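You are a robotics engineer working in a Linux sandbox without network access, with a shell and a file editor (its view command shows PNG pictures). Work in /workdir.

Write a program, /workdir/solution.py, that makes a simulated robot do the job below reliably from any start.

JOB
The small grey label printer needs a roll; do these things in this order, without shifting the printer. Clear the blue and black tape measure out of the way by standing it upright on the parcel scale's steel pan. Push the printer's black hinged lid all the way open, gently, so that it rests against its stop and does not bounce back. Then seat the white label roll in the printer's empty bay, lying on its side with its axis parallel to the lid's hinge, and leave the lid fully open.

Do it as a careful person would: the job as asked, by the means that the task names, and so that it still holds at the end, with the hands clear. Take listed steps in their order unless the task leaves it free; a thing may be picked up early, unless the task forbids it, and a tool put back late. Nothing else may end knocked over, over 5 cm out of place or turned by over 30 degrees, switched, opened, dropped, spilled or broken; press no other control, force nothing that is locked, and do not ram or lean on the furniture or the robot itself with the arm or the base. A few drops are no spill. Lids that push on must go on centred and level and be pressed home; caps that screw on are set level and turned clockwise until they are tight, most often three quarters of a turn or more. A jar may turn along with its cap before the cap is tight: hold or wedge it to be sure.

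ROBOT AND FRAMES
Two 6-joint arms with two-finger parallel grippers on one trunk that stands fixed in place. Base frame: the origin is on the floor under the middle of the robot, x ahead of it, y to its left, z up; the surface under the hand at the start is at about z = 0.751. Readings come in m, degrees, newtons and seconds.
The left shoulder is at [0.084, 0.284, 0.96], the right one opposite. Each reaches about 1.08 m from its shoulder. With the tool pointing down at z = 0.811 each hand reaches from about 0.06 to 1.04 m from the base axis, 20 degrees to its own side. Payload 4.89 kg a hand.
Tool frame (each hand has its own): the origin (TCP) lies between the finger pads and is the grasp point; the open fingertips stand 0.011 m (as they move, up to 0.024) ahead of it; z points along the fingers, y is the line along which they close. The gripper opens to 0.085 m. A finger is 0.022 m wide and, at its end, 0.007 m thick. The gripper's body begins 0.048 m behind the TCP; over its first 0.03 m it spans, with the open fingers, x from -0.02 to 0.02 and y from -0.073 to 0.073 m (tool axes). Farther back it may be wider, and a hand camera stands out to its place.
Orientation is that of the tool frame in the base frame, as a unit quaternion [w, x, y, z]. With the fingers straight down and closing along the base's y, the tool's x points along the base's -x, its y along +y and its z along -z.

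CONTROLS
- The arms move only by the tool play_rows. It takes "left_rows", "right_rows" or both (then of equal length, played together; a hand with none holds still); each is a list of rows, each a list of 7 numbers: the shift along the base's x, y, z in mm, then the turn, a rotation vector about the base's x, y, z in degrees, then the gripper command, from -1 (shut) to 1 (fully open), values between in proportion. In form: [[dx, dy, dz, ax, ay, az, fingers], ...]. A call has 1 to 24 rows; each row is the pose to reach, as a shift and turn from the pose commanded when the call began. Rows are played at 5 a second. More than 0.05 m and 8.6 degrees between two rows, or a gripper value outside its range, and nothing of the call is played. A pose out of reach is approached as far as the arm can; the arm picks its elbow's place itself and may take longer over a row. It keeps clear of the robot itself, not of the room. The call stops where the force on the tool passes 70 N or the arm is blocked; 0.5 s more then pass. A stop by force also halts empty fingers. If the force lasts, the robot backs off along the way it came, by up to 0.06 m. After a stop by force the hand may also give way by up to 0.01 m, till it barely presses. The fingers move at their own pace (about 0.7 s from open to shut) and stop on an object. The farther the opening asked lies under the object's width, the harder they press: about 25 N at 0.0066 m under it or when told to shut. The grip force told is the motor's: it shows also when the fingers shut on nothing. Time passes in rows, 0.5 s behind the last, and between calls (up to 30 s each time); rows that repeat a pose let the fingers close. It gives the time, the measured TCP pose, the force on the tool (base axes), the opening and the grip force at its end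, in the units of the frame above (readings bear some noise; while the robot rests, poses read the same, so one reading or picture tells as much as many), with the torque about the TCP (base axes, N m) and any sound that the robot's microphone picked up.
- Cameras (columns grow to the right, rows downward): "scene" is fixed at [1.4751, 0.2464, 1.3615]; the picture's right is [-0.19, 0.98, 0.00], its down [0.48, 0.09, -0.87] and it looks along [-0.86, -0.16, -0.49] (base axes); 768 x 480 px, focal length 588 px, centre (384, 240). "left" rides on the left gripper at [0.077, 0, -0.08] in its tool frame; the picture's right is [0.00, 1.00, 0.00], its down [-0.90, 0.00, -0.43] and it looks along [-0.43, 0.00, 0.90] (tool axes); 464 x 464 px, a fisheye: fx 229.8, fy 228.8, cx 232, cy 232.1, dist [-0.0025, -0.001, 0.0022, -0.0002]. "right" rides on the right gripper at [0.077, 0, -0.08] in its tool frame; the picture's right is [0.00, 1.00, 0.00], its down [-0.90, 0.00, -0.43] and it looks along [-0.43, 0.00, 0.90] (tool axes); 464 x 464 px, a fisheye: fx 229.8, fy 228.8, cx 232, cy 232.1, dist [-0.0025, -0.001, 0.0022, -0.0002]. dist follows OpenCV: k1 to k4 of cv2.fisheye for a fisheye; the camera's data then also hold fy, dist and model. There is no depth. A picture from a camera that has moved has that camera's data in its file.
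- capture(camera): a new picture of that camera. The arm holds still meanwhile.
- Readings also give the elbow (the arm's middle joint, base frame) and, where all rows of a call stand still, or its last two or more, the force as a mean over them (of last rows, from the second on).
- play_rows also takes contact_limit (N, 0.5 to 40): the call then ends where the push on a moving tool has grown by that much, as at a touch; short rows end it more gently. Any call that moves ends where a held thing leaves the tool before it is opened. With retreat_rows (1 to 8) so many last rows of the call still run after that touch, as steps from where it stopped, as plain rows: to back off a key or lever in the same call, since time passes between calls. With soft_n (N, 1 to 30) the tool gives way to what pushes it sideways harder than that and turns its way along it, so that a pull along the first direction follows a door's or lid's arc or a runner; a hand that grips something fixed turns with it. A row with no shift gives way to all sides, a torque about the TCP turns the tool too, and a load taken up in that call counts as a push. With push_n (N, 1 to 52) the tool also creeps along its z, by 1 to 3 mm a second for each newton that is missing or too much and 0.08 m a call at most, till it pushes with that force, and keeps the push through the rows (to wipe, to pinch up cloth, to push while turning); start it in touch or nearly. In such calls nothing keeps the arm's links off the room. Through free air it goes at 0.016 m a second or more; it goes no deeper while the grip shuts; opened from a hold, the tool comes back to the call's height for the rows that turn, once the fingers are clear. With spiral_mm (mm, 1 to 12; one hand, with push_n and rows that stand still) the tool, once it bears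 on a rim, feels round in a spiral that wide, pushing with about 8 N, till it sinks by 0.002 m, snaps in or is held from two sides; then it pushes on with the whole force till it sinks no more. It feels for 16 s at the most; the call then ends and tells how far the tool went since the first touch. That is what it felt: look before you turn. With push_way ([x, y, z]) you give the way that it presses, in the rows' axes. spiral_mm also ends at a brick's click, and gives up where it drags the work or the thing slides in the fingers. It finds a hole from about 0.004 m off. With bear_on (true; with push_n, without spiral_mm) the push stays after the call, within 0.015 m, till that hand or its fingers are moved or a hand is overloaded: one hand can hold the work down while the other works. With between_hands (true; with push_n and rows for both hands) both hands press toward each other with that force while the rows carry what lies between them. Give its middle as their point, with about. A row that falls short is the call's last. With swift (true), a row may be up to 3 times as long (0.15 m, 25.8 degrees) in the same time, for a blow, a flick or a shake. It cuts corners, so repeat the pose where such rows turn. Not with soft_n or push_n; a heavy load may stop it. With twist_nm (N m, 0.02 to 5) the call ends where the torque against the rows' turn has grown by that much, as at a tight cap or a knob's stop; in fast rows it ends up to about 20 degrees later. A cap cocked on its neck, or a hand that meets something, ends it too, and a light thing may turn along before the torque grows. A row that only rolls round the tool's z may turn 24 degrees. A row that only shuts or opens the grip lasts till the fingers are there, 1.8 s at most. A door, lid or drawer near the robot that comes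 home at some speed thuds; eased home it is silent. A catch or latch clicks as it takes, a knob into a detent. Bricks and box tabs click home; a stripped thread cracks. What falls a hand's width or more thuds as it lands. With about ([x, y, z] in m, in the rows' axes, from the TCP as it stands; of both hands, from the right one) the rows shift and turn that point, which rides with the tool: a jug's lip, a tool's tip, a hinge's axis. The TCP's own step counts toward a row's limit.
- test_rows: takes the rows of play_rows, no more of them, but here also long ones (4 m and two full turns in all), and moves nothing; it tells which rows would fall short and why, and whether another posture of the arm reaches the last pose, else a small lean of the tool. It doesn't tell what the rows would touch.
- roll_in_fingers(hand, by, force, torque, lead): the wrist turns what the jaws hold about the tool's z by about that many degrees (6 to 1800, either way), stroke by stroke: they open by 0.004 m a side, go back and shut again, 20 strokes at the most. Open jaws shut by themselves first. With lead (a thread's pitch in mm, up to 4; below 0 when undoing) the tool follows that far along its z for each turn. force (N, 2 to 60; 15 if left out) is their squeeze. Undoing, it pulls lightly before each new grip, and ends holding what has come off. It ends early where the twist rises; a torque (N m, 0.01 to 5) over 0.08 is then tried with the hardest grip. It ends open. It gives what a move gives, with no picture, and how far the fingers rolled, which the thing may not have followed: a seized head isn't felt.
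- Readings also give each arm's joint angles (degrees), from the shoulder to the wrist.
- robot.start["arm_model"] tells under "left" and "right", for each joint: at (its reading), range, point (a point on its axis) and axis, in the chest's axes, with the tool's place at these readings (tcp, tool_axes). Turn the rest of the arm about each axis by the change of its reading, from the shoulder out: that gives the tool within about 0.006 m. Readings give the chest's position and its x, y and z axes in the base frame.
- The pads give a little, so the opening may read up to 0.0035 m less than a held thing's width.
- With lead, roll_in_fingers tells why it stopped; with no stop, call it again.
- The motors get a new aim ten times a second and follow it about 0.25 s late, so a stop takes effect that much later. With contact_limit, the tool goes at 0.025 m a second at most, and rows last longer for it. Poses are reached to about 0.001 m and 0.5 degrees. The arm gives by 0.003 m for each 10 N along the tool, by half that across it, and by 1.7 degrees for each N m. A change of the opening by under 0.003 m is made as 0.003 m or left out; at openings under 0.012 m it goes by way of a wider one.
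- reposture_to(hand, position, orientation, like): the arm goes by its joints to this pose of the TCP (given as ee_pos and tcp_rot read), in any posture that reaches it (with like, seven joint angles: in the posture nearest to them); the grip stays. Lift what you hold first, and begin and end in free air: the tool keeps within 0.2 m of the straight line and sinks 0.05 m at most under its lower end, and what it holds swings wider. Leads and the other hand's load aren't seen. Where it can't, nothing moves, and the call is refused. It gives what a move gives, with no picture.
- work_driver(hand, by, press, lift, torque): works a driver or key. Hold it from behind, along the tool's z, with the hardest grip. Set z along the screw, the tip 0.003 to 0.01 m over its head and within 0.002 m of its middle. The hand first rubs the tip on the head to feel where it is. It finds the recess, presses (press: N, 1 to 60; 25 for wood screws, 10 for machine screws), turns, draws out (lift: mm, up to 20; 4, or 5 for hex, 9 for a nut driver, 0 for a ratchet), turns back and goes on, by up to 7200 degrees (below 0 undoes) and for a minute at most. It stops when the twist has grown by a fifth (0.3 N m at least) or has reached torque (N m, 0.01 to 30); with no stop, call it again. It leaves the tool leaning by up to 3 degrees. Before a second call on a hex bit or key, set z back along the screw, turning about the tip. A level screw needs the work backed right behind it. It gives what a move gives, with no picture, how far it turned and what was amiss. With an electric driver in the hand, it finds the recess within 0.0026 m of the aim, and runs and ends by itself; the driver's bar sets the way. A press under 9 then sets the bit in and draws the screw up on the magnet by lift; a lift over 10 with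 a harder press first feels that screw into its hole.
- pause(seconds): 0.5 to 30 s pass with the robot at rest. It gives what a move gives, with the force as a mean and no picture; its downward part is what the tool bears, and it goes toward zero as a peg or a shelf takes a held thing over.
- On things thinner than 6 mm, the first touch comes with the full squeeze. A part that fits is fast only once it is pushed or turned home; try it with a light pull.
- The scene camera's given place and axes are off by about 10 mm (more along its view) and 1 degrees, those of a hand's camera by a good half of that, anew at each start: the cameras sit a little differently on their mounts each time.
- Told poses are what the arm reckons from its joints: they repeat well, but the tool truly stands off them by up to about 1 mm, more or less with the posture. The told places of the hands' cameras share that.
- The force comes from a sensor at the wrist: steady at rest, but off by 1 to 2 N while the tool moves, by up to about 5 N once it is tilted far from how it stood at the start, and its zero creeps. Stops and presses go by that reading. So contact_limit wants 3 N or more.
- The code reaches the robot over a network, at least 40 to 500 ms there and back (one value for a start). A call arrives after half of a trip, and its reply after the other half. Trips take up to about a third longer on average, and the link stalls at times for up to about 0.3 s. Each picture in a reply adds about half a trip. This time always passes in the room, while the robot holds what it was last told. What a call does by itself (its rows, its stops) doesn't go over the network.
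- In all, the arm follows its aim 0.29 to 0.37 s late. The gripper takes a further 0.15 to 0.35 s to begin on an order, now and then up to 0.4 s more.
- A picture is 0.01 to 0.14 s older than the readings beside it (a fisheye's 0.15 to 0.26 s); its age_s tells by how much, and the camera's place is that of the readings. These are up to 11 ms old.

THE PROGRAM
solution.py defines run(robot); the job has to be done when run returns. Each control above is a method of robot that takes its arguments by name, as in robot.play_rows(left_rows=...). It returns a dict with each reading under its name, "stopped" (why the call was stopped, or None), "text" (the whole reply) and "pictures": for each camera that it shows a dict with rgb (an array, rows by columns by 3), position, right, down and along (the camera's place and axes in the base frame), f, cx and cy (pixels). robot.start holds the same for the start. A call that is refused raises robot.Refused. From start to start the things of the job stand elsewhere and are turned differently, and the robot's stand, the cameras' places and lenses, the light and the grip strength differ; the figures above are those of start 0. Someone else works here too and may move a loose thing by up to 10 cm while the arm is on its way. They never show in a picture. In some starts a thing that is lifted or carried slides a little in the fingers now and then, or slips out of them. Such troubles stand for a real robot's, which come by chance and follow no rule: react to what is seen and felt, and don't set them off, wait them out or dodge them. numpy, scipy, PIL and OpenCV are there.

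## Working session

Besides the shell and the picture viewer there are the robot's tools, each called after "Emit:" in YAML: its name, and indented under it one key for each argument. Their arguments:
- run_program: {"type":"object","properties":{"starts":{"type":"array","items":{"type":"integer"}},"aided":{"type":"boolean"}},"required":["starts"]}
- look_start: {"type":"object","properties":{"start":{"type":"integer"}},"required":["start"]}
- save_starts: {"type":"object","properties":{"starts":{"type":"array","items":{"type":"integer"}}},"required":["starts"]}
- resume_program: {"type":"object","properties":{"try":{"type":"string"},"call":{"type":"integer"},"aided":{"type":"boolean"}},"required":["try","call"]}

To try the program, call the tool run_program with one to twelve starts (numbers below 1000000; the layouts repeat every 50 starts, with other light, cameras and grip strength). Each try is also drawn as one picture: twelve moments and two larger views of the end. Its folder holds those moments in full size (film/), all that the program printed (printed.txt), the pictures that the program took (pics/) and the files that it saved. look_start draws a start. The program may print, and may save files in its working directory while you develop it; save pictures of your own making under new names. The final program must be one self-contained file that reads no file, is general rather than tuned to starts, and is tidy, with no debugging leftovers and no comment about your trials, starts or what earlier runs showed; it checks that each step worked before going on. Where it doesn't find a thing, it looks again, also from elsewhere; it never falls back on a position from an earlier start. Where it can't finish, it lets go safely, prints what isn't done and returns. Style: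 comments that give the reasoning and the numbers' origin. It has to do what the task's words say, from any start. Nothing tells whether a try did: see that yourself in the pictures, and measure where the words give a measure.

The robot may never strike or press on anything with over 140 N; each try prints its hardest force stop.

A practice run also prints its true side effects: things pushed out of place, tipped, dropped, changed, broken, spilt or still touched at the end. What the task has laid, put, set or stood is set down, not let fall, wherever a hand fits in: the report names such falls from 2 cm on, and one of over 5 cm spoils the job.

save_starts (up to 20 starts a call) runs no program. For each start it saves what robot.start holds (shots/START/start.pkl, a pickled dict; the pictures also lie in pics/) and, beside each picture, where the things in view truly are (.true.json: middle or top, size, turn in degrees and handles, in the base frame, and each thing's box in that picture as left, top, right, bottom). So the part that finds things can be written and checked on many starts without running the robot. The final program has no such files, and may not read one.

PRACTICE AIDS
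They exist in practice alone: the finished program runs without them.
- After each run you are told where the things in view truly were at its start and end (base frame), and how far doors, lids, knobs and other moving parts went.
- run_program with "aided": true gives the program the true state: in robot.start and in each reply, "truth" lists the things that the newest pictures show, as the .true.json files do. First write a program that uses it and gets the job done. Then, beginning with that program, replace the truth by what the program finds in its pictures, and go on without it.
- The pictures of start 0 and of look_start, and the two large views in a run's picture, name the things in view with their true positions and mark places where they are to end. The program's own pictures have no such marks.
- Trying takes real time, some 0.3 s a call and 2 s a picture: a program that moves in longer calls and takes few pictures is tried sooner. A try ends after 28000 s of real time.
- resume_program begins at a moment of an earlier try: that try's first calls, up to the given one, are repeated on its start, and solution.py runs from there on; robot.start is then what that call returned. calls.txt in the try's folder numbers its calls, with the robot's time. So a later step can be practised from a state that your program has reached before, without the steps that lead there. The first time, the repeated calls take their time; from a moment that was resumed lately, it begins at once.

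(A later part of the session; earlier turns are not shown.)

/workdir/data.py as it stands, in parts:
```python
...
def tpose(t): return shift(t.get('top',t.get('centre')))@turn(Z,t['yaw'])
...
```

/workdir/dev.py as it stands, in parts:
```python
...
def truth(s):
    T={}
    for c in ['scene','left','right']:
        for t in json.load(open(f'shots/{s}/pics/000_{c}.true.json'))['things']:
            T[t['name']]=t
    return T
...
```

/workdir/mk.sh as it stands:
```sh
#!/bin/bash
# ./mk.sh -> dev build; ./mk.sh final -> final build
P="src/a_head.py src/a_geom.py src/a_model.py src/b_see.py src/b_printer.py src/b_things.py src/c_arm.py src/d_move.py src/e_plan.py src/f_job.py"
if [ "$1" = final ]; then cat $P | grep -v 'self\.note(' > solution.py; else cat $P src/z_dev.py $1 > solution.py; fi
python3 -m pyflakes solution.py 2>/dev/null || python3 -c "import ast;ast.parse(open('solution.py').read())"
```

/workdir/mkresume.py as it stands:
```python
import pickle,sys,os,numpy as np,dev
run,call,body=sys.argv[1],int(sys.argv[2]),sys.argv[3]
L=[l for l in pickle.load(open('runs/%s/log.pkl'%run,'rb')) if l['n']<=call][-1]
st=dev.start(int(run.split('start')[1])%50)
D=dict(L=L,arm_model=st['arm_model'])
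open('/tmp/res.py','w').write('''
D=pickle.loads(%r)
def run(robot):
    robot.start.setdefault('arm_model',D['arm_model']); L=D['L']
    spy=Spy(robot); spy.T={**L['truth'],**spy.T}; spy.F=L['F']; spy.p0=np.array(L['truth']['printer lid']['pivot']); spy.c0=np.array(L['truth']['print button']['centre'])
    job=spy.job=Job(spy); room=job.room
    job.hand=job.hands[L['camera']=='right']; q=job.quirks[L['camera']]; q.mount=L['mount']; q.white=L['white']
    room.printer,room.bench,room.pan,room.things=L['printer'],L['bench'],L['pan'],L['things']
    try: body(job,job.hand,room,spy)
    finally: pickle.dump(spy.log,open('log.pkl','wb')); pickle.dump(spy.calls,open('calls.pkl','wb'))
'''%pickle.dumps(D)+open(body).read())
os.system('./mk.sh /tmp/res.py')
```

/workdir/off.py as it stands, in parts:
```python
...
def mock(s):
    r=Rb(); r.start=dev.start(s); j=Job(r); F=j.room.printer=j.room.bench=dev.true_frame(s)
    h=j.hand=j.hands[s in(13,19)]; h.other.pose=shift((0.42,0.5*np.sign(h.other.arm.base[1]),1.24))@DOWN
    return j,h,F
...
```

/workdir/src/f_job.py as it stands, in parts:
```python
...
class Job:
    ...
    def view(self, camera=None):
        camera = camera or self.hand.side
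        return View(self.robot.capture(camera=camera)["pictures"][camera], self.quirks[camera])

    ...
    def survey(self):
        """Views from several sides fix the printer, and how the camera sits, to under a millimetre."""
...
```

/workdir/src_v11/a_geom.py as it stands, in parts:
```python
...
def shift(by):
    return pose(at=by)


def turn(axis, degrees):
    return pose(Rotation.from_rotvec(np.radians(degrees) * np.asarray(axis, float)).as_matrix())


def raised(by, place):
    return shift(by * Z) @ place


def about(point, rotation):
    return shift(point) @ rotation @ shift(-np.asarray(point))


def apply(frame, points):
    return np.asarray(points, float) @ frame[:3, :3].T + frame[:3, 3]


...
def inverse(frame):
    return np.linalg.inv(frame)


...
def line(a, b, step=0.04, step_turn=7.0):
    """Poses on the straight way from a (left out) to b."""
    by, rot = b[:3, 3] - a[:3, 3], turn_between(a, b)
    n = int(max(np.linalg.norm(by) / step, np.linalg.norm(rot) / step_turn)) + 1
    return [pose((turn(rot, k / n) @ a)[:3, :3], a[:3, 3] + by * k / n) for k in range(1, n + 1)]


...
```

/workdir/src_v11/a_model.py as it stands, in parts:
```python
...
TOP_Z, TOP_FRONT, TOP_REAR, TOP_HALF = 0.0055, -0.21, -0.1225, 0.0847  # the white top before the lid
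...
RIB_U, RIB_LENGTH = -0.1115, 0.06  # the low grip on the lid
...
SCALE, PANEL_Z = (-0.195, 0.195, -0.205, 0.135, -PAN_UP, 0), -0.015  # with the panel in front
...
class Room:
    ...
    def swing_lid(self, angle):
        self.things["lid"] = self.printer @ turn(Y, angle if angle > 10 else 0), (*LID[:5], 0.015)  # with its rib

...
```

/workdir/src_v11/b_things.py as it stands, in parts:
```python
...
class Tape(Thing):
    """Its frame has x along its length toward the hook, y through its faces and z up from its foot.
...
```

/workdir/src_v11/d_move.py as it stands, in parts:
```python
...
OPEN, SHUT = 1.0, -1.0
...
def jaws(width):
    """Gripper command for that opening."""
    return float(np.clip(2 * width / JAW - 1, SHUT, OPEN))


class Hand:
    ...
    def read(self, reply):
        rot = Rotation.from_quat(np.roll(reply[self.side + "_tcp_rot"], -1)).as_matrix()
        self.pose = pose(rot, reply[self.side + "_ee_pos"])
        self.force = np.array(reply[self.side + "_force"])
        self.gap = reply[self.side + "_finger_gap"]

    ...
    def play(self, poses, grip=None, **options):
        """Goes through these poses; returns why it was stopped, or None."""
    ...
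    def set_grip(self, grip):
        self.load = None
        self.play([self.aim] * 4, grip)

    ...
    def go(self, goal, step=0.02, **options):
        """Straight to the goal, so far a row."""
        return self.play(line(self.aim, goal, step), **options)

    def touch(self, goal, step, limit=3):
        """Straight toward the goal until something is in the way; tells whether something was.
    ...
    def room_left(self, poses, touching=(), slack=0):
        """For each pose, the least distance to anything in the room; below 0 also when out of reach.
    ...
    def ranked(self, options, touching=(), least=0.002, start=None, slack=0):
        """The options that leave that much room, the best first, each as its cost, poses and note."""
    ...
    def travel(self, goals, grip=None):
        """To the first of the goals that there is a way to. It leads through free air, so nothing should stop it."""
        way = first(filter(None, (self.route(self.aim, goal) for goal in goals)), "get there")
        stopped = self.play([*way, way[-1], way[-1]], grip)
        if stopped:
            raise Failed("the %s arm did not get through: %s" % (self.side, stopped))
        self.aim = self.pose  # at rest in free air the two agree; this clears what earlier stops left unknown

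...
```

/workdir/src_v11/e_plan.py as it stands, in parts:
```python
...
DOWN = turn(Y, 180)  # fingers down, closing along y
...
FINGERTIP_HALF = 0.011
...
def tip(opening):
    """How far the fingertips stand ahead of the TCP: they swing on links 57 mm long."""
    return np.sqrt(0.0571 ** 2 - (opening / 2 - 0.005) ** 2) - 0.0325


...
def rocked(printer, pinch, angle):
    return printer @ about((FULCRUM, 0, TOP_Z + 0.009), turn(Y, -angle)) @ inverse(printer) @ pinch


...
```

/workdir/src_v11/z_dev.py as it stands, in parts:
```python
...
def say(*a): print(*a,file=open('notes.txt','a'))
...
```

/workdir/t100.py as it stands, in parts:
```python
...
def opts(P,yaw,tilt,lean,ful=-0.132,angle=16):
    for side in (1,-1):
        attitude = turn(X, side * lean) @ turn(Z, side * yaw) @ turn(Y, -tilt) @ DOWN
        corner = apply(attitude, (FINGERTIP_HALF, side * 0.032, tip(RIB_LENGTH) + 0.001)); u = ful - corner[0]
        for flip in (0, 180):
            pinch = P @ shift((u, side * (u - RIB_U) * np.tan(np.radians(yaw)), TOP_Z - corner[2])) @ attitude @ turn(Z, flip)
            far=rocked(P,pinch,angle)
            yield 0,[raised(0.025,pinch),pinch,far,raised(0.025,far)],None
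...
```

```bash
cd /workdir; cat > t101.py <<'E'
from t83 import *
exec(open('t100.py').read().split('def one')[0])
for s in (5,27,34,4,0):
    j,h,F=mock(s); T=dev.truth(s); room=j.room
    room.pan=tpose(T['scale platter']); room.things['scale']=room.pan,SCALE; room.swing_lid(0)
    h.pose=h.aim=shift((0.5,0.2*np.sign(h.arm.base[1]),1.15))@DOWN
    for lean in (0,1,2,3,4):
        out='%2d lean %d'%(s,lean)
        for yaw in (0,4):
            out+=' y%d['%yaw
            for tilt in (4,8,12,18,24):
                out+='%4.0f'%max(-99,1000*max(h.room_left(p,('printer','lid')).min() for _,p,_ in opts(F,yaw,tilt,lean)))
            out+=']'
        print(out)
E
python3 t101.py; for r in 061 062 063 064; do cat runs/${r}*/notes.txt | cut -c1-200; echo; done
```

```text
 5 lean 0 y0[  -3  -1  -5  -6  -6] y4[  -2   0  -1  -1   2]
 5 lean 1 y0[  -0   1  -1  -3  -3] y4[   1   3   3   2   6]
 5 lean 2 y0[   3   4   2   0   1] y4[   3   5   6   6   9]
 5 lean 3 y0[   5   6   6   4   5] y4[   5   8  10   9  13]
 5 lean 4 y0[   7   9   9   7   9] y4[   8  10  13  12  16]
27 lean 0 y0[  -7  -7  -7 -10  -9] y4[  -6  -6  -5  -4  -3]
27 lean 1 y0[  -5  -5  -5  -6  -6] y4[  -4  -4  -3  -2   0]
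27 lean 2 y0[  -3  -3  -3  -3  -3] y4[  -2  -1  -1   1   4]
27 lean 3 y0[  -1  -1  -1  -0   0] y4[  -1   1   1   4   7]
27 lean 4 y0[   1   1   1   2   3] y4[   1   3   3   6   9]
34 lean 0 y0[ -15 -13 -10 -11  -9] y4[ -14 -11  -7  -5  -2]
34 lean 1 y0[ -12 -10  -7  -7  -6] y4[ -12  -8  -5  -2   1]
34 lean 2 y0[ -10  -7  -4  -4  -2] y4[  -9  -6  -3   1   4]
34 lean 3 y0[  -7  -5  -2  -1   1] y4[  -7  -3  -0   4   7]
34 lean 4 y0[  -5  -2  -0   3   4] y4[  -4  -0   2   7  11]
 4 lean 0 y0[ -32 -28 -25 -21 -17] y4[ -31 -26 -24 -18 -13]
 4 lean 1 y0[ -29 -25 -23 -19 -15] y4[ -28 -23 -21 -16 -10]
 4 lean 2 y0[ -26 -22 -21 -17 -12] y4[ -25 -22 -19 -13  -7]
 4 lean 3 y0[ -24 -20 -19 -14 -10] y4[ -22 -20 -16 -11  -5]
 4 lean 4 y0[ -21 -18 -16 -12  -7] y4[ -20 -18 -14  -8  -2]
 0 lean 0 y0[   8   4  -0  -2  -6] y4[   9   7   4   3   2]
 0 lean 1 y0[  11   7   3   1  -3] y4[  11  10   7   7   6]
 0 lean 2 y0[  13  10   7   5   1] y4[  14  14  11  10   9]
 0 lean 3 y0[  15  14  10   8   5] y4[  16  17  14  13  13]
 0 lean 4 y0[  17  17  13  11   8] y4[  18  19  18  16  17]
[(np.float64(0.0303), 21, np.float64(0.0133)), (np.float64(0.0339), 21, np.float64(0.0133)), (np.float64(0.0342), 24, np.float64(0.0199)), (np.float64(0.0351), 18, np.float64(0.0056)), (np.float64(0.0
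touch lid -0.0 piv [0. 0. 0.] ax 0.0 corners [[-119.0, -32.4, 6.9], [-129.2, 26.7, 7.6]] F [-0.7  0.3  1.1] T [-0.   -0.15  0.06] 0.07 0.0
at lid -0.0 piv [0. 0. 0.] ax 0.0 corners [[-120.4, -30.5, 8.5], [-130.6, 28.6, 9.8]] F [-0.8 -1.  -0.1] T [ 0.14 -0.14  0.06] 0.07 0.1
shut lid -0.0 piv [0. 0. 0.] ax 0.0 corners [[-119.2, -32.0, 6.7], [-129.7, 27.1, 7.7]] F [ 0.3 -4.9  1.7] T [ 0.13 -0.26 -0.04] 0.0603 21.5
a2 lid -0.0 piv [0. 0. 0.] ax 0.0 corners [[-119.1, -32.0, 6.6], [-129.4, 27.1, 7.2]] F [ 0.4 -3.6  0.7] T [-0.01 -0.09 -0.26] 0.0603 21.2
a4 lid -0.0 piv [0. 0. 0.] ax 0.0 corners [[-119.2, -32.0, 6.7], [-129.5, 27.1, 7.0]] F [ 0.6 -3.7  1.1] T [-0.05 -0.03 -0.21] 0.0603 21.3
a6 lid 0.1 piv [0. 0. 0.] ax 0.0 corners [[-119.0, -31.9, 6.7], [-129.4, 27.2, 6.8]] F [ 2.6 -4.2 -1.7] T [-0.03 -0.03 -0.14] 0.0603 21.1
a8 lid 0.1 piv [0. 0. 0.] ax 0.0 corners [[-118.6, -31.7, 6.9], [-129.1, 27.4, 6.8]] F [ 2.4 -5.4 -2.1] T [-0.02 -0.07  0.14] 0.0603 21.6
a10 lid 0.1 piv [0. 0. 0.] ax 0.0 corners [[-118.5, -31.5, 7.1], [-129.0, 27.5, 7.0]] F [-1.1 -5.6  1.6] T [0.43 0.16 0.18] 0.0603 21.4
a12 lid 0.1 piv [0. 0. 0.] ax 0.0 corners [[-118.2, -31.6, 7.3], [-128.9, 27.5, 7.0]] F [ 0.9 -5.9 -0.3] T [0.41 0.08 0.22] 0.0603 21.9
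a14 lid 0.1 piv [0. 1. 0.] ax -0.01 corners [[-118.0, -30.7, 7.8], [-128.9, 28.3, 7.2]] F [ 0.7 -4.9 -0.1] T [0.41 0.13 0.2 ] 0.0603 22.1
a16 lid 0.1 piv [0. 1. 0.] ax -0.01 corners [[-118.3, -30.6, 8.1], [-128.9, 28.5, 7.1]] F [-0.5 -5.   0.3] T [0.43 0.1  0.34] 0.0603 21.6
a18 lid 0.1 piv [0. 1. 1.] ax -0.01 corners [[-118.1, -30.2, 8.9], [-128.7, 28.8, 7.4]] F [ 1.3 -5.   1.1] T [0.63 0.14 0.22] 0.0603 21.3
a20 lid 0.1 piv [0. 0. 0.] ax -0.01 corners [[-117.9, -31.2, 8.9], [-128.5, 27.8, 7.0]] F [-0.1 -4.4 -2.1] T [0.34 0.13 0.14] 0.0603 21.8

#2 0s check err at rib [ 0.5  0.2 -0.7] 0.09 lid -0.0 60 0.0
   #9 ['the left forearm leant on something, up to 29 N', 'stops so far: 1', 'stopped in row 5 (left hand): the arm was blocked']
   #10 ['stops so far: 1']
   #11 ['the left forearm leant on something, up to 54 N', 'hardest press of base, trunk or arm so far: 48 N', 'stops so far: 2', 'stopped in row 2 (left hand): the arm was blocked (forearm on somethi
yaw0 tilt18 lean0 ful-127 piv9 pull1 pre0 ang14 step4.1 dyaw0 | lid -0.0 0.4 -- F [-1.7 -1.6  2.2] T [-0.14  0.1  -0.05] 0.0601 0.0601 moved [ 0. -1.  0.]
   #12 ['hardest press of base, trunk or arm so far: 48 N', 'stops so far: 2']
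#13 0s check err at rib [ 0.   1.2 -0.7] 0.21 lid -0.0 55 2.5
yaw0 tilt18 lean0 ful-127 piv4 pull1 pre0 ang14 step4.1 dyaw0 no reach
   #14 ['hardest press of base, trunk or arm so far: 48 N', 'stops so far: 2']
#15 0s check err at rib [ 0.   1.2 -0.7] 0.21 lid -0.0 56 2.5
   #16 ['hardest press of base, trunk or arm so far: 48 N', 'stops so far: 2']
   #17 ['hardest press of base, trunk or arm so far: 48 N', 'stops so far: 2']
   #20 ['hardest press of base, trunk or arm so far: 48 N', 'stops so far: 2']
   #21 ['hardest press of base, trunk or arm so far: 48 N', 'stops so far: 2']
   #22 ['hardest press of base, trunk or arm so far: 48 N', 'stops so far: 2']
   #23 ['hardest press of base, trunk or arm so far: 48 N', 'stops so far: 2']
   #24 ['the left forearm leant on something, up to 37 N', 'hardest press of base, trunk or arm so far: 48 N', 'stops so far: 2']
yaw4 tilt18 lean0 ful-127 piv9 pull1 pre0 ang14 step4.1 dyaw0 | lid 0.0 0.2 -- F [ 0.5 -3.6 -2.3] T [0.55 0.21 0.14] 0.0603 0.0603 moved [0. 1. 0.]
   #25 ['the left forearm leant on something, up to 15 N', 'hardest press of base, trunk or arm so far: 48 N', 'stops so far: 2']
#26 0s check err at rib [ 1.6  0.6 -0.7] 0.3 lid -0.0 56 2.5
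   #27 ['hardest press of base, trunk or arm so far: 48 N', 'stops so far: 2']
   #28 ['hardest press of base, trunk or arm so far: 48 N', 'stops so far: 2']
   #31 ['hardest press of base, trunk or arm so far: 48 N', 'stops so far: 2']
   #32 ['hardest press of base, trunk or arm so far: 48 N', 'stops so far: 2']
   #33 ['hardest press of base, trunk or arm so far: 48 N', 'stops so far: 2']
   #34 ['hardest press of base, trunk or arm so far: 48 N', 'stops so far: 2']
   #35 ['hardest press of base, trunk or arm so far: 48 N', 'stops so far: 2']
yaw8 tilt18 lean0 ful-127 piv9 pull1 pre0 ang14 step4.1 dyaw0 | lid -0.0 0.1 -- F [-4.6 -3.9 -0.1] T [0.53 0.1  0.31] 0.0603 0.0603 moved [ 0. -1.  0.]
   #36 ['hardest press of base, trunk or arm so far: 48 N', 'stops so far: 2']
#37 0s check err at rib [ 1.5  1.  -0.7] 0.57 lid -0.0 56 2.5
   #38 ['hardest press of base, trunk or arm so far: 48 N', 'stops so far: 2']
   #39 ['hardest press of base, trunk or arm so far: 48 N', 'stops so far: 2']
   #42 ['hardest press of base, trunk or arm so far: 48 N', 'stops so far: 2']
   #43 ['hardest press of base, trunk or arm so far: 48 N', 'stops so far: 2']
   #44 ['hardest press of base, trunk or arm so far: 48 N', 'stops so far: 2']
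   #45 ['hardest press of base, trunk or arm so far: 48 N', 'stops so far: 2']
   #46 ['hardest press of base, trunk or arm so far: 48 N', 'stops so far: 2']
yaw8 tilt18 lean0 ful-127 piv9 pull2 pre2 ang14 step4.1 dyaw0 | lid 0.0 0.1 -- F [ 0.2 -2.1 -6.4] T [0.37 0.01 0.08] 0.0603 0.0603 moved [1. 0. 0.]
   #47 ['hardest press of base, trunk or arm so far: 48 N', 'stops so far: 2']
#48 0s check err at rib [ 0.9  0.9 -0.7] 0.45 lid -0.0 56 2.5
   #49 ['hardest press of base, trunk or arm so far: 48 N', 'stops so far: 2']
   #50 ['hardest press of base, trunk or arm so far: 48 N', 'stops so far: 2']
   #53 ['hardest press of base, trunk or arm so far: 48 N', 'stops so far: 2']
   #54 ['hardest press of base, trunk or arm so far: 48 N', 'stops so far: 2']
   #55 ['hardest press of base, trunk or arm so far: 48 N', 'stops so far: 2']
   #56 ['hardest press of base, trunk or arm so far: 48 N', 'stops so far: 2']
   #57 ['hardest press of base, trunk or arm so far: 48 N', 'stops so far: 2']
yaw8 tilt18 lean0 ful-127 piv9 pull1 pre0 ang14 step15 dyaw0 | lid -0.0 0.1 -- F [-0.8 -3.3 -0.8] T [0.51 0.11 0.14] 0.0603 0.0603 moved [0. 0. 0.]
   #58 ['hardest press of base, trunk or arm so far: 48 N', 'stops so far: 2']
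#59 0s check err at rib [ 0.6  0.9 -0.7] 0.57 lid -0.0 57 2.5
   #60 ['hardest press of base, trunk or arm so far: 48 N', 'stops so far: 2']
   #61 ['hardest press of base, trunk or arm so far: 48 N', 'stops so far: 2']
   #64 ['hardest press of base, trunk or arm so far: 48 N', 'stops so far: 2']
   #65 ['hardest press of base, trunk or arm so far: 48 N', 'stops so far: 2']
   #66 ['hardest press of base, trunk or arm so far: 48 N', 'stops so far: 2']
   #67 ['hardest press of base, trunk or arm so far: 48 N', 'stops so far: 2']
   #68 ['hardest press of base, trunk or arm so far: 48 N', 'stops so far: 2']
yaw10 tilt21 lean1 ful-129 piv9 pull1 pre0 ang14 step4.1 dyaw0 | lid -0.0 0.1 -- F [ 0.6 -4.1 -2. ] T [0.35 0.09 0.17] 0.0603 0.0603 moved [0. 0. 0.]

yaw0 tilt18 lean0 ful-129 piv9 pull1 pre0 ang14 step4.1 dyaw0 | lid 0.0 0.7 -- F [ 2.   0.5 -2.7] T [-0.04  0.05 -0.07] 0.0601 0.0601 moved [0. 0. 0.]
yaw0 tilt8 lean0 ful-129 piv9 pull1 pre0 ang14 step4.1 dyaw0 no reach
yaw0 tilt27 lean0 ful-129 piv9 pull1 pre0 ang14 step4.1 dyaw0 | lid -0.0 0.1 -- F [ 0.9  0.1 -1.9] T [-0.07 -0.17  0.  ] 0.0601 0.0601 moved [ 0. -1.  0.]
yaw0 tilt18 lean0 ful-126 piv9 pull1 pre0 ang14 step4.1 dyaw0 | lid -0.0 0.1 -- F [-0.3  0.6 -1.1] T [-0.11 -0.   -0.08] 0.0601 0.0601 moved [0. 0. 0.]
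yaw4 tilt18 lean0 ful-129 piv9 pull1 pre0 ang14 step4.1 dyaw0 | lid 0.0 0.5 -- F [-4.2 -2.2 -1.4] T [ 0.45 -0.02  0.02] 0.0603 0.0603 moved [0. 0. 0.]
yaw8 tilt8 lean0 ful-129 piv9 pull1 pre0 ang14 step4.1 dyaw0 no reach
yaw8 tilt12 lean0 ful-129 piv9 pull1 pre0 ang14 step4.1 dyaw0 | lid -0.0 0.1 -- F [-3.2 -2.  -4.5] T [0.48 0.14 0.21] 0.0603 0.0603 moved [ 0. -1.  0.]
yaw8 tilt18 lean0 ful-129 piv9 pull1 pre0 ang14 step4.1 dyaw0 | lid 0.0 0.1 -- F [-2.  -2.  -3.9] T [0.44 0.04 0.04] 0.0603 0.0603 moved [0. 0. 0.]

yaw0 tilt18 lean0 ful-131 piv9 pull1 pre0 ang14 step4.1 dyaw0 | lid 0.0 2.5 OK F [ 2.6 -0.4 -0.6] T [ 0.51 -0.16  0.16] 0.0601 0.0601 moved [0. 0. 0.]
yaw0 tilt18 lean0 ful-133 piv9 pull1 pre0 ang14 step4.1 dyaw0 | lid -0.0 2.5 OK F [ 1.1 -2.   0.2] T [-0.37 -0.34 -0.07] 0.0601 0.0601 moved [0. 1. 0.]
yaw0 tilt18 lean0 ful-129 piv9 pull1 pre0 ang20 step4.1 dyaw0 | lid -0.0 0.1 -- F [ 0.5 -1.4 -3.4] T [-0.11 -0.17  0.05] 0.0601 0.0601 moved [1. 1. 0.]
yaw0 tilt18 lean0 ful-129 piv4 pull1 pre0 ang14 step4.1 dyaw0 | lid -0.0 0.4 -- F [ 2.  -3.  -1.6] T [0.25 0.02 0.1 ] 0.0601 0.0601 moved [0. 1. 0.]
yaw0 tilt12 lean0 ful-129 piv9 pull1 pre0 ang14 step4.1 dyaw0 no reach
yaw0 tilt12 lean0 ful-132 piv9 pull1 pre0 ang20 step4.1 dyaw0 | lid -0.0 2.6 OK F [ 3.9 -1.3 -2.6] T [ 0.37 -0.19  0.1 ] 0.0601 0.0601 moved [1. 1. 0.]
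yaw8 tilt12 lean0 ful-132 piv9 pull1 pre0 ang20 step4.1 dyaw0 | lid 0.0 1.2 OK F [ 1.9 -3.6 -3.1] T [0.5  0.01 0.01] 0.0603 0.0603 moved [2. 2. 0.]
yaw8 tilt18 lean0 ful-132 piv9 pull1 pre0 ang20 step4.1 dyaw0 | lid -0.0 0.6 -- F [ 0.4 -3.4 -3.6] T [ 0.46 -0.08 -0.09] 0.0603 0.0603 moved [1. 2. 0.]
yaw4 tilt18 lean0 ful-131 piv9 pull1 pre0 ang20 step4.1 dyaw0 | lid -0.0 0.1 -- F [ 3.2 -3.2 -3.9] T [ 0.47  0.02 -0.06] 0.0601 0.0601 moved [2. 5. 0.]
   #99 ['stopped in row 7 (right hand): the held thing left the tool']
yaw0 tilt24 lean0 ful-129 piv9 pull1 pre0 ang20 step4.1 dyaw0 | lid -0.0 -0.0 -- F [-0.9 -0.7 -1.4] T [ 0.07 -0.25  0.06] 0.0 0.0 moved [  1. -11.   0.]
```

```bash
cd /workdir; python3 -c "
import dev
print(dev.truth(5)['printer lid'])"; cat src/y1.py | head -14
```

```text
{'name': 'printer lid', 'centre': [0.921, 0.067, 0.871], 'handles': [[0.872, 0.073, 0.884]], 'moves': 'turns', 'axis': [0.12, 0.99, 0.0], 'pivot': [0.983, 0.06, 0.87], 'now': -0.0, 'shut_open': [0.0, 100.0], 'box': [287, 303, 316, 338]}
def run(robot):
    spy=Spy(robot); job=spy.job=Job(spy); h=job.hand; room=job.room
    job.view(); job.view('scene'); spy.T.pop('tape measure',0); spy.T.pop('bench lamp switch',0)
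    F=room.printer=spy.F=true_frame(spy.T); spy.p0=np.array(spy.T['printer lid']['pivot'])
    def st(): t=spy.T['printer lid']; return '%.1f %s F%s'%(t['now'],((t['pivot']-spy.p0)*1000).round(0),((h.force-f0)@F[:3,:3]).round(1))
    (above,*_),hook=h.ranked(lid_sweeps(F),('printer',))[0]; print(hook.args[1:])
    h.travel(above,OPEN); a=1.3
    h.go(hook(a,-0.012)); h.go(hook(a,-0.004)); h.go(hook(a,0.006),0.0005,contact_limit=3)
    d=(h.pose-hook(a,0))[:3,3]@F[:3,1]; f0=h.feel(); print(d)
    U=lambda a: hook(a,d+np.interp(a,(3,35,70),(0,0.0005,0.010)))
    for a0,a1 in ((2,10),(10,20),(20,30),(30,40),(40,50),(50,60),(60,75),(75,95)):
        r=h.play([U(a) for a in np.arange(a0,a1+.1,2)],contact_limit=6); print('   arc',a1,r,st())
        if a1 in(40,50,60): h.play([U(a1-2),U(a1-4)]+[U(a1-4)]*5); print('      back 4',st()); h.play([U(a1-2),U(a1)])
    for a in np.arange(95.4,103,0.4):
```

```bash
cd /workdir; cat > src/y_lib.py <<'E'
def trial(job,yaw,tilt,lean,ful=-0.132,piv=0.009,pull=0.001,angle=14,step=4.1,side=1,pre=0,pu=0):
    hand,room,s=job.hand,job.room,job.robot
    if not hasattr(job,'P0'): job.view('scene'); job.P0=room.printer; job.h0=np.array(s.T['printer lid']['handles'][0]); job.c0=np.array(s.T['printer lid']['centre']); job.v0=np.array(s.T['printer lid']['pivot'])
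    t=s.T['printer lid']; dh=(t['handles'][0]-job.h0)@job.P0[:3,:3]; dc=(t['centre']-job.c0)@job.P0[:3,:3]; dv=(t['pivot']-job.v0)@job.P0[:3,:3]
    room.printer=P=job.P0@shift(((dh[0]+dc[0]+dv[0])/3,dh[1],0))@about((RIB_U,0,0),turn(Z,np.degrees((dv[1]-dh[1])/0.111)*(abs(dv[1]-dh[1])>0.0015))); room.swing_lid(0); opts=[]
    attitude = turn(X, side * lean) @ turn(Z, side * yaw) @ turn(Y, -tilt) @ DOWN
    corner = apply(attitude, (FINGERTIP_HALF, side * 0.032, tip(RIB_LENGTH) + 0.001)); u = ful - corner[0]
    for flip in (0, 180):
        pinch = P @ shift((u, side * (u - RIB_U) * np.tan(np.radians(yaw)), TOP_Z - corner[2])) @ attitude @ turn(Z, flip)
        opts.append((0,[raised(0.025,pinch),pinch,raised(0.01,rocked(P,pinch,angle))],None))
    R=hand.ranked(opts,('printer','lid'),least=0.0); tag='yaw%g tilt%g lean%g ful%g piv%g,%g pull%g pre%g ang%g'%(yaw,tilt,lean,ful*1e3,pu*1e3,piv*1e3,pull*1e3,pre*1e3,angle)
    if not R: say(tag,'no reach'); return
    above,pinch,_=R[0][1]
    hand.travel([above], jaws(0.07)); hand.touch(raised(0.004, pinch), 0.005, 4); hand.touch(raised(-0.01, pinch), 0.001, 3)
    error = (hand.pose - pinch)[2, 3] - (tip(RIB_LENGTH) - tip(hand.gap)) * pinch[2, 2]; pinch = raised(error, pinch)
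    hand.go(pinch); hand.set_grip(SHUT); l0=s.T['printer lid']['now']; g0=hand.gap
    far=raised(pull,P@about((ful+pu,0,TOP_Z+piv),turn(Y,-angle))@inverse(P)@pinch); b=raised(pre,pinch)
    hand.play([b]*2*(pre!=0)+line(b,far,step_turn=step)+[far]*2); r=s.calls[-1][3]; l1=s.T['printer lid']['now']
    out=[tag,'| lid',l1,'OK' if l1>1 else '--','F',(hand.force@P[:3,:3]).round(1),hand.gap]
    hand.set_grip(jaws(0.074)); hand.go(raised(0.03,far)); t=s.T['printer lid']; say(*out,'moved',((t['pivot']-job.v0)*1000)[:2].round(),((t['handles'][0]-job.h0)*1000)[:2].round())
    if s.T['printer lid']['now']>1:
        a=raised(0.03,shift(P[:3,0]*0.025-P[:3,1]*0.02)@pinch); hand.go(a,grip=SHUT); hand.set_grip(SHUT); hand.touch(raised(-0.04,a),0.002,30); hand.go(a); hand.set_grip(OPEN)
        if s.T['printer lid']['now']>0.5: say('not shut')
E
cat > yr.sh <<'E'
#!/bin/bash
# yr.sh RUN CALL 'list of dicts'
(cat src/y_lib.py; echo "def body(job,hand,room,spy):"; echo "    for k in [$3]: trial(job,*k[:-1],**k[-1]) if isinstance(k[-1],dict) else trial(job,*k)") > /tmp/y.py; python3 mkresume.py $1 $2 /tmp/y.py
E
chmod +x yr.sh; ./yr.sh 060_start2005 45 '(0,8,2,-0.132),(0,12,3,-0.132),(0,4,3,-0.132),(0,18,4,-0.132),(0,8,2,-0.130),(0,8,2,-0.134),(0,8,2,-0.128),(0,8,4,-0.132)'
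```

```text
(no output)
```

Emit:
resume_program:
  try: "060_start2005"
  call: 45
  aided: true

```text
start 2005: the program ran to its end; ended at 218 s after 42 calls; force stops 0; side effects: printer lid was not taken as far as it goes; picture: runs/065_start2005/film.png
truly, at the start (base frame, m): tape measure middle [0.923, 0.067, 0.906], turned -97.0 degrees; scale platter top [0.804, -0.329, 0.81], turned -100.0 degrees; printer lid middle [0.921, 0.067, 0.867], turned to -0.0 degrees (shut 0.0, open 100.0); label roll middle [0.341, -0.079, 0.789], turned -104.0 degrees; bench lamp switch middle [0.579, 0.347, 1.142], turned to 8.0 degrees (shut -8.0, open 8.0); daylight lamp box middle [0.516, -0.429, 0.862], turned -97.0 degrees; tare button middle [0.632, -0.362, 0.797], slid to -0.0 (shut 0.0, open 0.003); print button middle [0.814, 0.125, 0.876], slid to -0.0 (shut 0.0, open 0.003); short carton flap middle [0.759, -0.514, 1.046], turned to 120.0 degrees (shut 0.0, open 120.0); cleaning rag middle [0.441, 0.246, 0.75], its own corners [[0.308, 0.308, 0.749], [0.309, 0.305, 0.751], [0.568, 0.309, 0.751], [0.569, 0.311, 0.75]], 52% lying open; printer switch middle [0.804, 0.036, 0.876], turned to -8.0 degrees (shut -8.0, open 8.0); scale switch middle [0.621, -0.426, 0.797], turned to 8.0 degrees (shut -8.0, open 8.0)
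truly, at the end (base frame, m): tape measure middle [0.759, -0.268, 0.843], turned 142.0 degrees; scale platter top [0.804, -0.329, 0.81], turned -100.0 degrees; printer lid middle [0.926, 0.09, 0.867], turned to -0.0 degrees (shut 0.0, open 100.0); label roll middle [0.341, -0.079, 0.789], turned -104.0 degrees; printer switch middle [0.81, 0.052, 0.876], turned to -8.0 degrees (shut -8.0, open 8.0); print button middle [0.815, 0.141, 0.876], slid to -0.0 (shut 0.0, open 0.003); label printer middle [0.844, 0.095, 0.812], turned -93.0 degrees; label printer cord middle [0.895, 0.228, 0.759]; label printer plug middle [0.892, 0.31, 0.822], turned -7.0 degrees; long carton flap middle [0.581, -0.759, 1.051], turned to 120.0 degrees (shut 0.0, open 120.0); short carton flap middle [0.759, -0.514, 1.046], turned to 120.0 degrees (shut 0.0, open 120.0); daylight lamp box middle [0.499, -0.563, 0.862], turned -92.0 degrees; daylight lamp box middle [0.516, -0.429, 0.862], turned -97.0 degrees; daylight lamp box middle [0.486, -0.697, 0.862], turned -101.0 degrees; parcel scale middle [0.775, -0.323, 0.781], turned -100.0 degrees; bench lamp switch middle [0.579, 0.347, 1.142], turned to 8.0 degrees (shut -8.0, open 8.0)
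truly, parts that move: printer lid turns from 0 (shut) to 100 (open) degrees: -0 at the start, -0 to 2.6 on the way, -0 at the end; bench lamp switch turns from -8 (shut) to 8 (open) degrees: 8 at the start, 8 to 8 on the way, 8 at the end; tare button slides from 0 (shut) to 3 (open) mm: -0 at the start, -0 to -0 on the way, -0 at the end; print button slides from 0 (shut) to 3 (open) mm: -0 at the start, -0 to -0 on the way, -0 at the end; short carton flap turns from 0 (shut) to 120 (open) degrees: 120 at the start, 120 to 120 on the way, 120 at the end; printer switch turns from -8 (shut) to 8 (open) degrees: -8 at the start, -8 to -8 on the way, -8 at the end; scale switch turns from -8 (shut) to 8 (open) degrees: 8 at the start, 8 to 8 on the way, 8 at the end; long carton flap turns from 0 (shut) to 120 (open) degrees: 120 at the start, 120 to 120 on the way, 120 at the end
```

```bash
cd /workdir; cat $(ls -d runs/* | tail -1)/notes.txt | grep -v 'stops so far' | cut -c1-200
```

```text
yaw0 tilt8 lean2 ful-132 piv0,9 pull1 pre0 ang14 | lid 2.5 OK F [-0.4  0.5  1.4] 0.0601 moved [0. 1.] [0. 1.]
yaw0 tilt12 lean3 ful-132 piv0,9 pull1 pre0 ang14 | lid 0.8 -- F [ 1.4 -0.4 -2. ] 0.0601 moved [0. 2.] [-1.  1.]
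yaw0 tilt4 lean3 ful-132 piv0,9 pull1 pre0 ang14 | lid 0.4 -- F [-5.3 -1.7 -1.7] 0.0601 moved [-1.  5.] [-1.  2.]
   #40 ['stopped in row 6 (left hand): the held thing left the tool']
yaw0 tilt18 lean4 ful-132 piv0,9 pull1 pre0 ang14 | lid -0.0 -- F [-1.9 -0.5  0.8] 0.0099 moved [ 4. 27.] [ 4. 20.]
yaw0 tilt8 lean2 ful-130 piv0,9 pull1 pre0 ang14 no reach
yaw0 tilt8 lean2 ful-134 piv0,9 pull1 pre0 ang14 no reach
yaw0 tilt8 lean2 ful-128 piv0,9 pull1 pre0 ang14 no reach
yaw0 tilt8 lean4 ful-132 piv0,9 pull1 pre0 ang14 no reach
```

```bash
cd /workdir; P='dict(pre=.003,pull=.003)'; ./yr.sh 060_start2005 45 "(0,8,2,-0.129,$P),(0,8,2,-0.129),(0,12,3,-0.130,$P),(0,4,2,-0.130,$P),(0,8,2,-0.127,$P),(0,8,2,-0.131,dict(pre=.003,pull=.003,angle=8)),(0,8,2,-0.131,dict(pre=.004,pull=.004,angle=0.1)),(0,8,2,-0.131,$P)"
```

```text
(no output)
```

Emit:
resume_program:
  try: "060_start2005"
  call: 45
  aided: true

```text
start 2005: the program ran to its end; ended at 300 s after 83 calls; force stops 0; side effects: printer lid was not taken as far as it goes; picture: runs/066_start2005/film.png
truly, at the start (base frame, m): tape measure middle [0.923, 0.067, 0.906], turned -97.0 degrees; scale platter top [0.804, -0.329, 0.81], turned -100.0 degrees; printer lid middle [0.921, 0.067, 0.867], turned to -0.0 degrees (shut 0.0, open 100.0); label roll middle [0.341, -0.079, 0.789], turned -104.0 degrees; bench lamp switch middle [0.579, 0.347, 1.142], turned to 8.0 degrees (shut -8.0, open 8.0); daylight lamp box middle [0.516, -0.429, 0.862], turned -97.0 degrees; tare button middle [0.632, -0.362, 0.797], slid to -0.0 (shut 0.0, open 0.003); print button middle [0.814, 0.125, 0.876], slid to -0.0 (shut 0.0, open 0.003); short carton flap middle [0.759, -0.514, 1.046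], turned to 120.0 degrees (shut 0.0, open 120.0); cleaning rag middle [0.441, 0.246, 0.75], its own corners [[0.308, 0.308, 0.749], [0.309, 0.305, 0.751], [0.568, 0.309, 0.751], [0.569, 0.311, 0.75]], 52% lying open; printer switch middle [0.804, 0.036, 0.876], turned to -8.0 degrees (shut -8.0, open 8.0); scale switch middle [0.621, -0.426, 0.797], turned to 8.0 degrees (shut -8.0, open 8.0)
truly, at the end (base frame, m): tape measure middle [0.759, -0.268, 0.843], turned 142.0 degrees; scale platter top [0.804, -0.329, 0.81], turned -100.0 degrees; printer lid middle [0.922, 0.077, 0.867], turned to -0.0 degrees (shut 0.0, open 100.0); label roll middle [0.341, -0.079, 0.789], turned -104.0 degrees; printer switch middle [0.807, 0.039, 0.876], turned to -8.0 degrees (shut -8.0, open 8.0); print button middle [0.812, 0.128, 0.876], slid to -0.0 (shut 0.0, open 0.003); label printer middle [0.84, 0.082, 0.812], turned -93.0 degrees; label printer cord middle [0.894, 0.224, 0.759]; label printer plug middle [0.892, 0.31, 0.822], turned -7.0 degrees; long carton flap middle [0.581, -0.759, 1.051], turned to 120.0 degrees (shut 0.0, open 120.0); short carton flap middle [0.759, -0.514, 1.046], turned to 120.0 degrees (shut 0.0, open 120.0); daylight lamp box middle [0.499, -0.563, 0.862], turned -92.0 degrees; daylight lamp box middle [0.516, -0.429, 0.862], turned -97.0 degrees; parcel scale middle [0.775, -0.323, 0.781], turned -100.0 degrees; daylight lamp box middle [0.486, -0.697, 0.862], turned -101.0 degrees; long carton flap middle [1.056, -0.352, 0.996], turned to -0.2 degrees (shut 0.0, open 120.0)
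truly, parts that move: printer lid turns from 0 (shut) to 100 (open) degrees: -0 at the start, -0 to 3.6 on the way, -0 at the end; bench lamp switch turns from -8 (shut) to 8 (open) degrees: 8 at the start, 8 to 8 on the way, 8 at the end; tare button slides from 0 (shut) to 3 (open) mm: -0 at the start, -0 to -0 on the way, -0 at the end; print button slides from 0 (shut) to 3 (open) mm: -0 at the start, -0 to -0 on the way, -0 at the end; short carton flap turns from 0 (shut) to 120 (open) degrees: 120 at the start, 120 to 120 on the way, 120 at the end; printer switch turns from -8 (shut) to 8 (open) degrees: -8 at the start, -8 to -8 on the way, -8 at the end; scale switch turns from -8 (shut) to 8 (open) degrees: 8 at the start, 8 to 8 on the way, 8 at the end; long carton flap turns from 0 (shut) to 120 (open) degrees: 120 at the start, 120 to 120 on the way, 120 at the end
```

```bash
cd /workdir; cat $(ls -d runs/* | tail -1)/notes.txt | grep -v 'stops so far' | cut -c1-200
```

```text
yaw0 tilt8 lean2 ful-129 piv0,9 pull3 pre3 ang14 | lid 3.6 OK F [ 0.6 -0.  -1.6] 0.0601 moved [0. 2.] [0. 1.]
   #13 ['heard: click']
yaw0 tilt8 lean2 ful-129 piv0,9 pull1 pre0 ang14 | lid 0.7 -- F [-2.9 -1.1  0.1] 0.0601 moved [0. 3.] [-1.  2.]
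yaw0 tilt12 lean3 ful-130 piv0,9 pull3 pre3 ang14 | lid 0.7 -- F [-1.  -2.9 -7.7] 0.0603 moved [0. 5.] [-1.  3.]
yaw0 tilt4 lean2 ful-130 piv0,9 pull3 pre3 ang14 | lid 0.5 -- F [ 0.2 -4.  -6.1] 0.0601 moved [0. 7.] [-1.  4.]
yaw0 tilt8 lean2 ful-127 piv0,9 pull3 pre3 ang14 | lid 0.5 -- F [ -2.3  -1.4 -10.4] 0.0601 moved [1. 9.] [0. 5.]
yaw0 tilt8 lean2 ful-131 piv0,9 pull3 pre3 ang8 | lid 0.1 -- F [-2.1 -1.4 -9.4] 0.0601 moved [ 1. 11.] [0. 6.]
yaw0 tilt8 lean2 ful-131 piv0,9 pull4 pre4 ang0.1 | lid 0.0 -- F [ 1.8 -2.8 -3.7] 0.0601 moved [ 1. 11.] [0. 6.]
yaw0 tilt8 lean2 ful-131 piv0,9 pull3 pre3 ang14 | lid 0.7 -- F [-2.8 -1.  -8.5] 0.0601 moved [ 1. 13.] [1. 7.]
   #81 ['heard: click']
```

```bash
cd /workdir; cat > src/y_lib.py <<'E'
def trial(job,yaw,tilt,lean,ful=-0.132,piv=0.009,pull=0.001,angle=14,step=4.1,side=1,pre=0,pu=0):
    hand,room,s=job.hand,job.room,job.robot
    if hasattr(job,'again'):
        b,z=room.bench,room.printer[2,3]; n=Job.note; Job.note=lambda *a,**k:0; job.survey(); Job.note=n; room.bench=b; del room.things[Tape.name]
    else: job.view('scene')
    job.again=1; t=s.T['printer lid']; h0=np.array(t['handles'][0]); v0=np.array(t['pivot']); P=room.printer; room.swing_lid(0); opts=[]
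    # ful: u of the middle between the two front corners
    B=P@shift((RIB_U,0,TOP_Z+0.032*np.sin(np.radians(lean))))@about((0,0,0.006),turn(X,side*lean))@turn(Z,side*yaw)@shift((ful-RIB_U,0,0))
    for flip in (0, 180):
        pinch=B@turn(Y,-tilt)@DOWN@shift((-FINGERTIP_HALF,0,-tip(RIB_LENGTH)-0.001))@turn(Z,flip)
        far=B@about((pu,0,piv),turn(Y,-angle))@inverse(B)@pinch
        opts.append((0,[raised(0.025,pinch),pinch,far,raised(0.01,far)],None))
    R=hand.ranked(opts,('printer','lid'),least=0.0); tag='yaw%g tilt%g lean%g ful%g piv%g,%g pull%g pre%g ang%g'%(yaw,tilt,lean,ful*1e3,pu*1e3,piv*1e3,pull*1e3,pre*1e3,angle)
    if not R: say(tag,'no reach'); return
    above,pinch,far,_=R[0][1]
    hand.travel([above], jaws(0.07)); hand.touch(raised(0.004, pinch), 0.005, 4); hand.touch(raised(-0.01, pinch), 0.001, 3)
    error = (hand.pose - pinch)[2, 3] - (tip(RIB_LENGTH) - tip(hand.gap)) * pinch[2, 2]; pinch = raised(error, pinch); far=raised(error+pull,far)
    hand.go(pinch); hand.set_grip(SHUT); f0=(hand.force@P[:3,:3]).round(1); b=raised(pre,pinch)
    hand.play([b]*2*(pre!=0)+line(b,far,step_turn=step)+[far]*2); r=s.calls[-1][3]; l1=s.T['printer lid']['now']
    out=[tag,'| lid',l1,'OK' if l1>1 else '--','F',f0,(hand.force@P[:3,:3]).round(1),'T',(np.array(r[hand.side+'_ft_torque'])@P[:3,:3]).round(2),hand.gap]
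    hand.set_grip(jaws(0.074)); hand.go(raised(0.03,far)); t=s.T['printer lid']; say(*out,'moved',((t['pivot']-v0)*1000)[:2].round(),((t['handles'][0]-h0)*1000)[:2].round())
    if s.T['printer lid']['now']>1:
        a=raised(0.03,shift(P[:3,0]*0.025-P[:3,1]*0.02)@pinch); hand.go(a,grip=SHUT); hand.set_grip(SHUT)
        if not hasattr(job,'meas'):
            job.meas=[]; hand.touch(raised(-0.04,a),0.002,3)
            for k in range(25):
                hand.play([raised(-0.0007,hand.aim)]*3); job.meas.append('%.1f:%.0f'%(s.T['printer lid']['now'],hand.force[2]))
                if s.T['printer lid']['now']<0.05: break
            say('shut',*job.meas)
        else: hand.touch(raised(-0.04,a),0.002,30)
        hand.go(a); hand.set_grip(OPEN)
        if s.T['printer lid']['now']>0.5: say('not shut')
E
P='dict(pre=.003,pull=.003)'; ./yr.sh 060_start2005 45 "(4,8,1,-0.130),(4,8,1,-0.130,$P),(8,8,0,-0.129),(8,12,0,-0.129,$P),(4,12,1,-0.132),(4,8,1,-0.132),(4,8,1,-0.134),(4,8,1,-0.130,dict(piv=0.003)),(0,8,1,-0.130),(0,8,2,-0.132)"
```

```text
(no output)
```

Emit:
resume_program:
  try: "060_start2005"
  call: 45
  aided: true

```text
start 2005: the program ran to its end; ended at 746 s after 256 calls; force stops 0; side effects: printer lid was not taken as far as it goes; picture: runs/067_start2005/film.png
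truly, at the start (base frame, m): tape measure middle [0.923, 0.067, 0.906], turned -97.0 degrees; scale platter top [0.804, -0.329, 0.81], turned -100.0 degrees; printer lid middle [0.921, 0.067, 0.867], turned to -0.0 degrees (shut 0.0, open 100.0); label roll middle [0.341, -0.079, 0.789], turned -104.0 degrees; bench lamp switch middle [0.579, 0.347, 1.142], turned to 8.0 degrees (shut -8.0, open 8.0); daylight lamp box middle [0.516, -0.429, 0.862], turned -97.0 degrees; tare button middle [0.632, -0.362, 0.797], slid to -0.0 (shut 0.0, open 0.003); print button middle [0.814, 0.125, 0.876], slid to -0.0 (shut 0.0, open 0.003); short carton flap middle [0.759, -0.514, 1.046], turned to 120.0 degrees (shut 0.0, open 120.0); cleaning rag middle [0.441, 0.246, 0.75], its own corners [[0.308, 0.308, 0.749], [0.309, 0.305, 0.751], [0.568, 0.309, 0.751], [0.569, 0.311, 0.75]], 52% lying open; printer switch middle [0.804, 0.036, 0.876], turned to -8.0 degrees (shut -8.0, open 8.0); scale switch middle [0.621, -0.426, 0.797], turned to 8.0 degrees (shut -8.0, open 8.0)
truly, at the end (base frame, m): tape measure middle [0.759, -0.268, 0.843], turned 142.0 degrees; scale platter top [0.804, -0.329, 0.81], turned -100.0 degrees; printer lid middle [0.923, 0.07, 0.867], turned to -0.0 degrees (shut 0.0, open 100.0); label roll middle [0.341, -0.079, 0.789], turned -104.0 degrees; printer switch middle [0.806, 0.036, 0.876], turned to -8.0 degrees (shut -8.0, open 8.0); print button middle [0.814, 0.125, 0.876], slid to -0.0 (shut 0.0, open 0.003); label printer middle [0.841, 0.077, 0.812], turned -95.0 degrees; label printer plug middle [0.892, 0.31, 0.822], turned -7.0 degrees; long carton flap middle [0.581, -0.759, 1.051], turned to 120.0 degrees (shut 0.0, open 120.0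); short carton flap middle [0.759, -0.514, 1.046], turned to 120.0 degrees (shut 0.0, open 120.0); daylight lamp box middle [0.499, -0.563, 0.862], turned -92.0 degrees; daylight lamp box middle [0.516, -0.429, 0.862], turned -97.0 degrees; parcel scale middle [0.775, -0.323, 0.781], turned -100.0 degrees; daylight lamp box middle [0.486, -0.697, 0.862], turned -101.0 degrees; bench lamp switch middle [0.579, 0.347, 1.142], turned to 8.0 degrees (shut -8.0, open 8.0)
truly, parts that move: printer lid turns from 0 (shut) to 100 (open) degrees: -0 at the start, -0 to 2.9 on the way, -0 at the end; bench lamp switch turns from -8 (shut) to 8 (open) degrees: 8 at the start, 8 to 8 on the way, 8 at the end; tare button slides from 0 (shut) to 3 (open) mm: -0 at the start, -0 to -0 on the way, -0 at the end; print button slides from 0 (shut) to 3 (open) mm: -0 at the start, -0 to -0 on the way, -0 at the end; short carton flap turns from 0 (shut) to 120 (open) degrees: 120 at the start, 120 to 120 on the way, 120 at the end; printer switch turns from -8 (shut) to 8 (open) degrees: -8 at the start, -8 to -8 on the way, -8 at the end; scale switch turns from -8 (shut) to 8 (open) degrees: 8 at the start, 8 to 8 on the way, 8 at the end; long carton flap turns from 0 (shut) to 120 (open) degrees: 120 at the start, 120 to 120 on the way, 120 at the end
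```

```bash
cd /workdir; cat $(ls -d runs/* | tail -1)/notes.txt | grep -v 'stops so far' | cut -c1-200
```

```text
yaw4 tilt8 lean1 ful-130 piv0,9 pull1 pre0 ang14 | lid 1.0 -- F [-0.3 -0.8 -0.2] [-1.5 -0.2 -2.9] T [-0.06  0.01 -0.31] 0.0603 moved [0. 0.] [0. 0.]
yaw4 tilt8 lean1 ful-130 piv0,9 pull3 pre3 ang14 | lid 2.9 OK F [-0.5  0.9 -0.6] [0.3 1.3 0.5] T [-0.33 -0.25 -0.26] 0.0603 moved [1. 1.] [1. 0.]
shut 2.5:3 2.4:4 2.4:4 2.3:6 2.3:6 2.2:7 2.1:8 2.1:8 2.0:10 2.0:10 1.9:12 1.9:12 1.8:14 1.7:15 1.7:15 1.6:17 1.6:17 0.2:15 -0.0:15
yaw8 tilt8 lean0 ful-129 piv0,9 pull1 pre0 ang14 | lid 0.1 -- F [-0.3  0.2  0. ] [-1.5 -2.1 -1.8] T [0.39 0.3  0.09] 0.0603 moved [0. 0.] [1. 0.]
yaw8 tilt12 lean0 ful-129 piv0,9 pull3 pre3 ang14 | lid 2.7 OK F [ 0.  -0.4 -0.4] [-1.4  0.5 -0.4] T [-0.14 -0.13 -0.16] 0.0603 moved [1. 1.] [1. 1.]
yaw4 tilt12 lean1 ful-132 piv0,9 pull1 pre0 ang14 | lid 2.5 OK F [-1.7  2.4 -0.2] [-2.6  4.7  2.6] T [ 0.01 -0.19  0.04] 0.0603 moved [0. 1.] [1. 0.]
yaw4 tilt8 lean1 ful-132 piv0,9 pull1 pre0 ang14 | lid 2.6 OK F [-2.1  0.9  2.9] [-2.6  1.7  0. ] T [-0.44 -0.03 -0.26] 0.0603 moved [0. 0.] [1. 0.]
yaw4 tilt8 lean1 ful-134 piv0,9 pull1 pre0 ang14 | lid 2.5 OK F [-0.3  0.3  1.9] [-0.7  1.1  0.5] T [-0.47 -0.07 -0.05] 0.0601 moved [0. 0.] [1. 0.]
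yaw4 tilt8 lean1 ful-130 piv0,3 pull1 pre0 ang14 | lid 1.3 OK F [-1.4  1.5  0.3] [ 2.1  1.1 -0.5] T [-0.33 -0.04 -0.16] 0.0603 moved [-1.  1.] [1. 1.]
yaw0 tilt8 lean1 ful-130 piv0,9 pull1 pre0 ang14 | lid 1.0 -- F [-0.6  0.7  2.7] [-7.1  0.2 -0.1] T [-0.17 -0.   -0.02] 0.0601 moved [1. 0.] [0. 0.]
yaw0 tilt8 lean2 ful-132 piv0,9 pull1 pre0 ang14 | lid 1.2 OK F [ 0.  -0.3  0.3] [-0.8  3.  -0.6] T [-0.5   0.01 -0.08] 0.0601 moved [0. 0.] [0. 0.]
```

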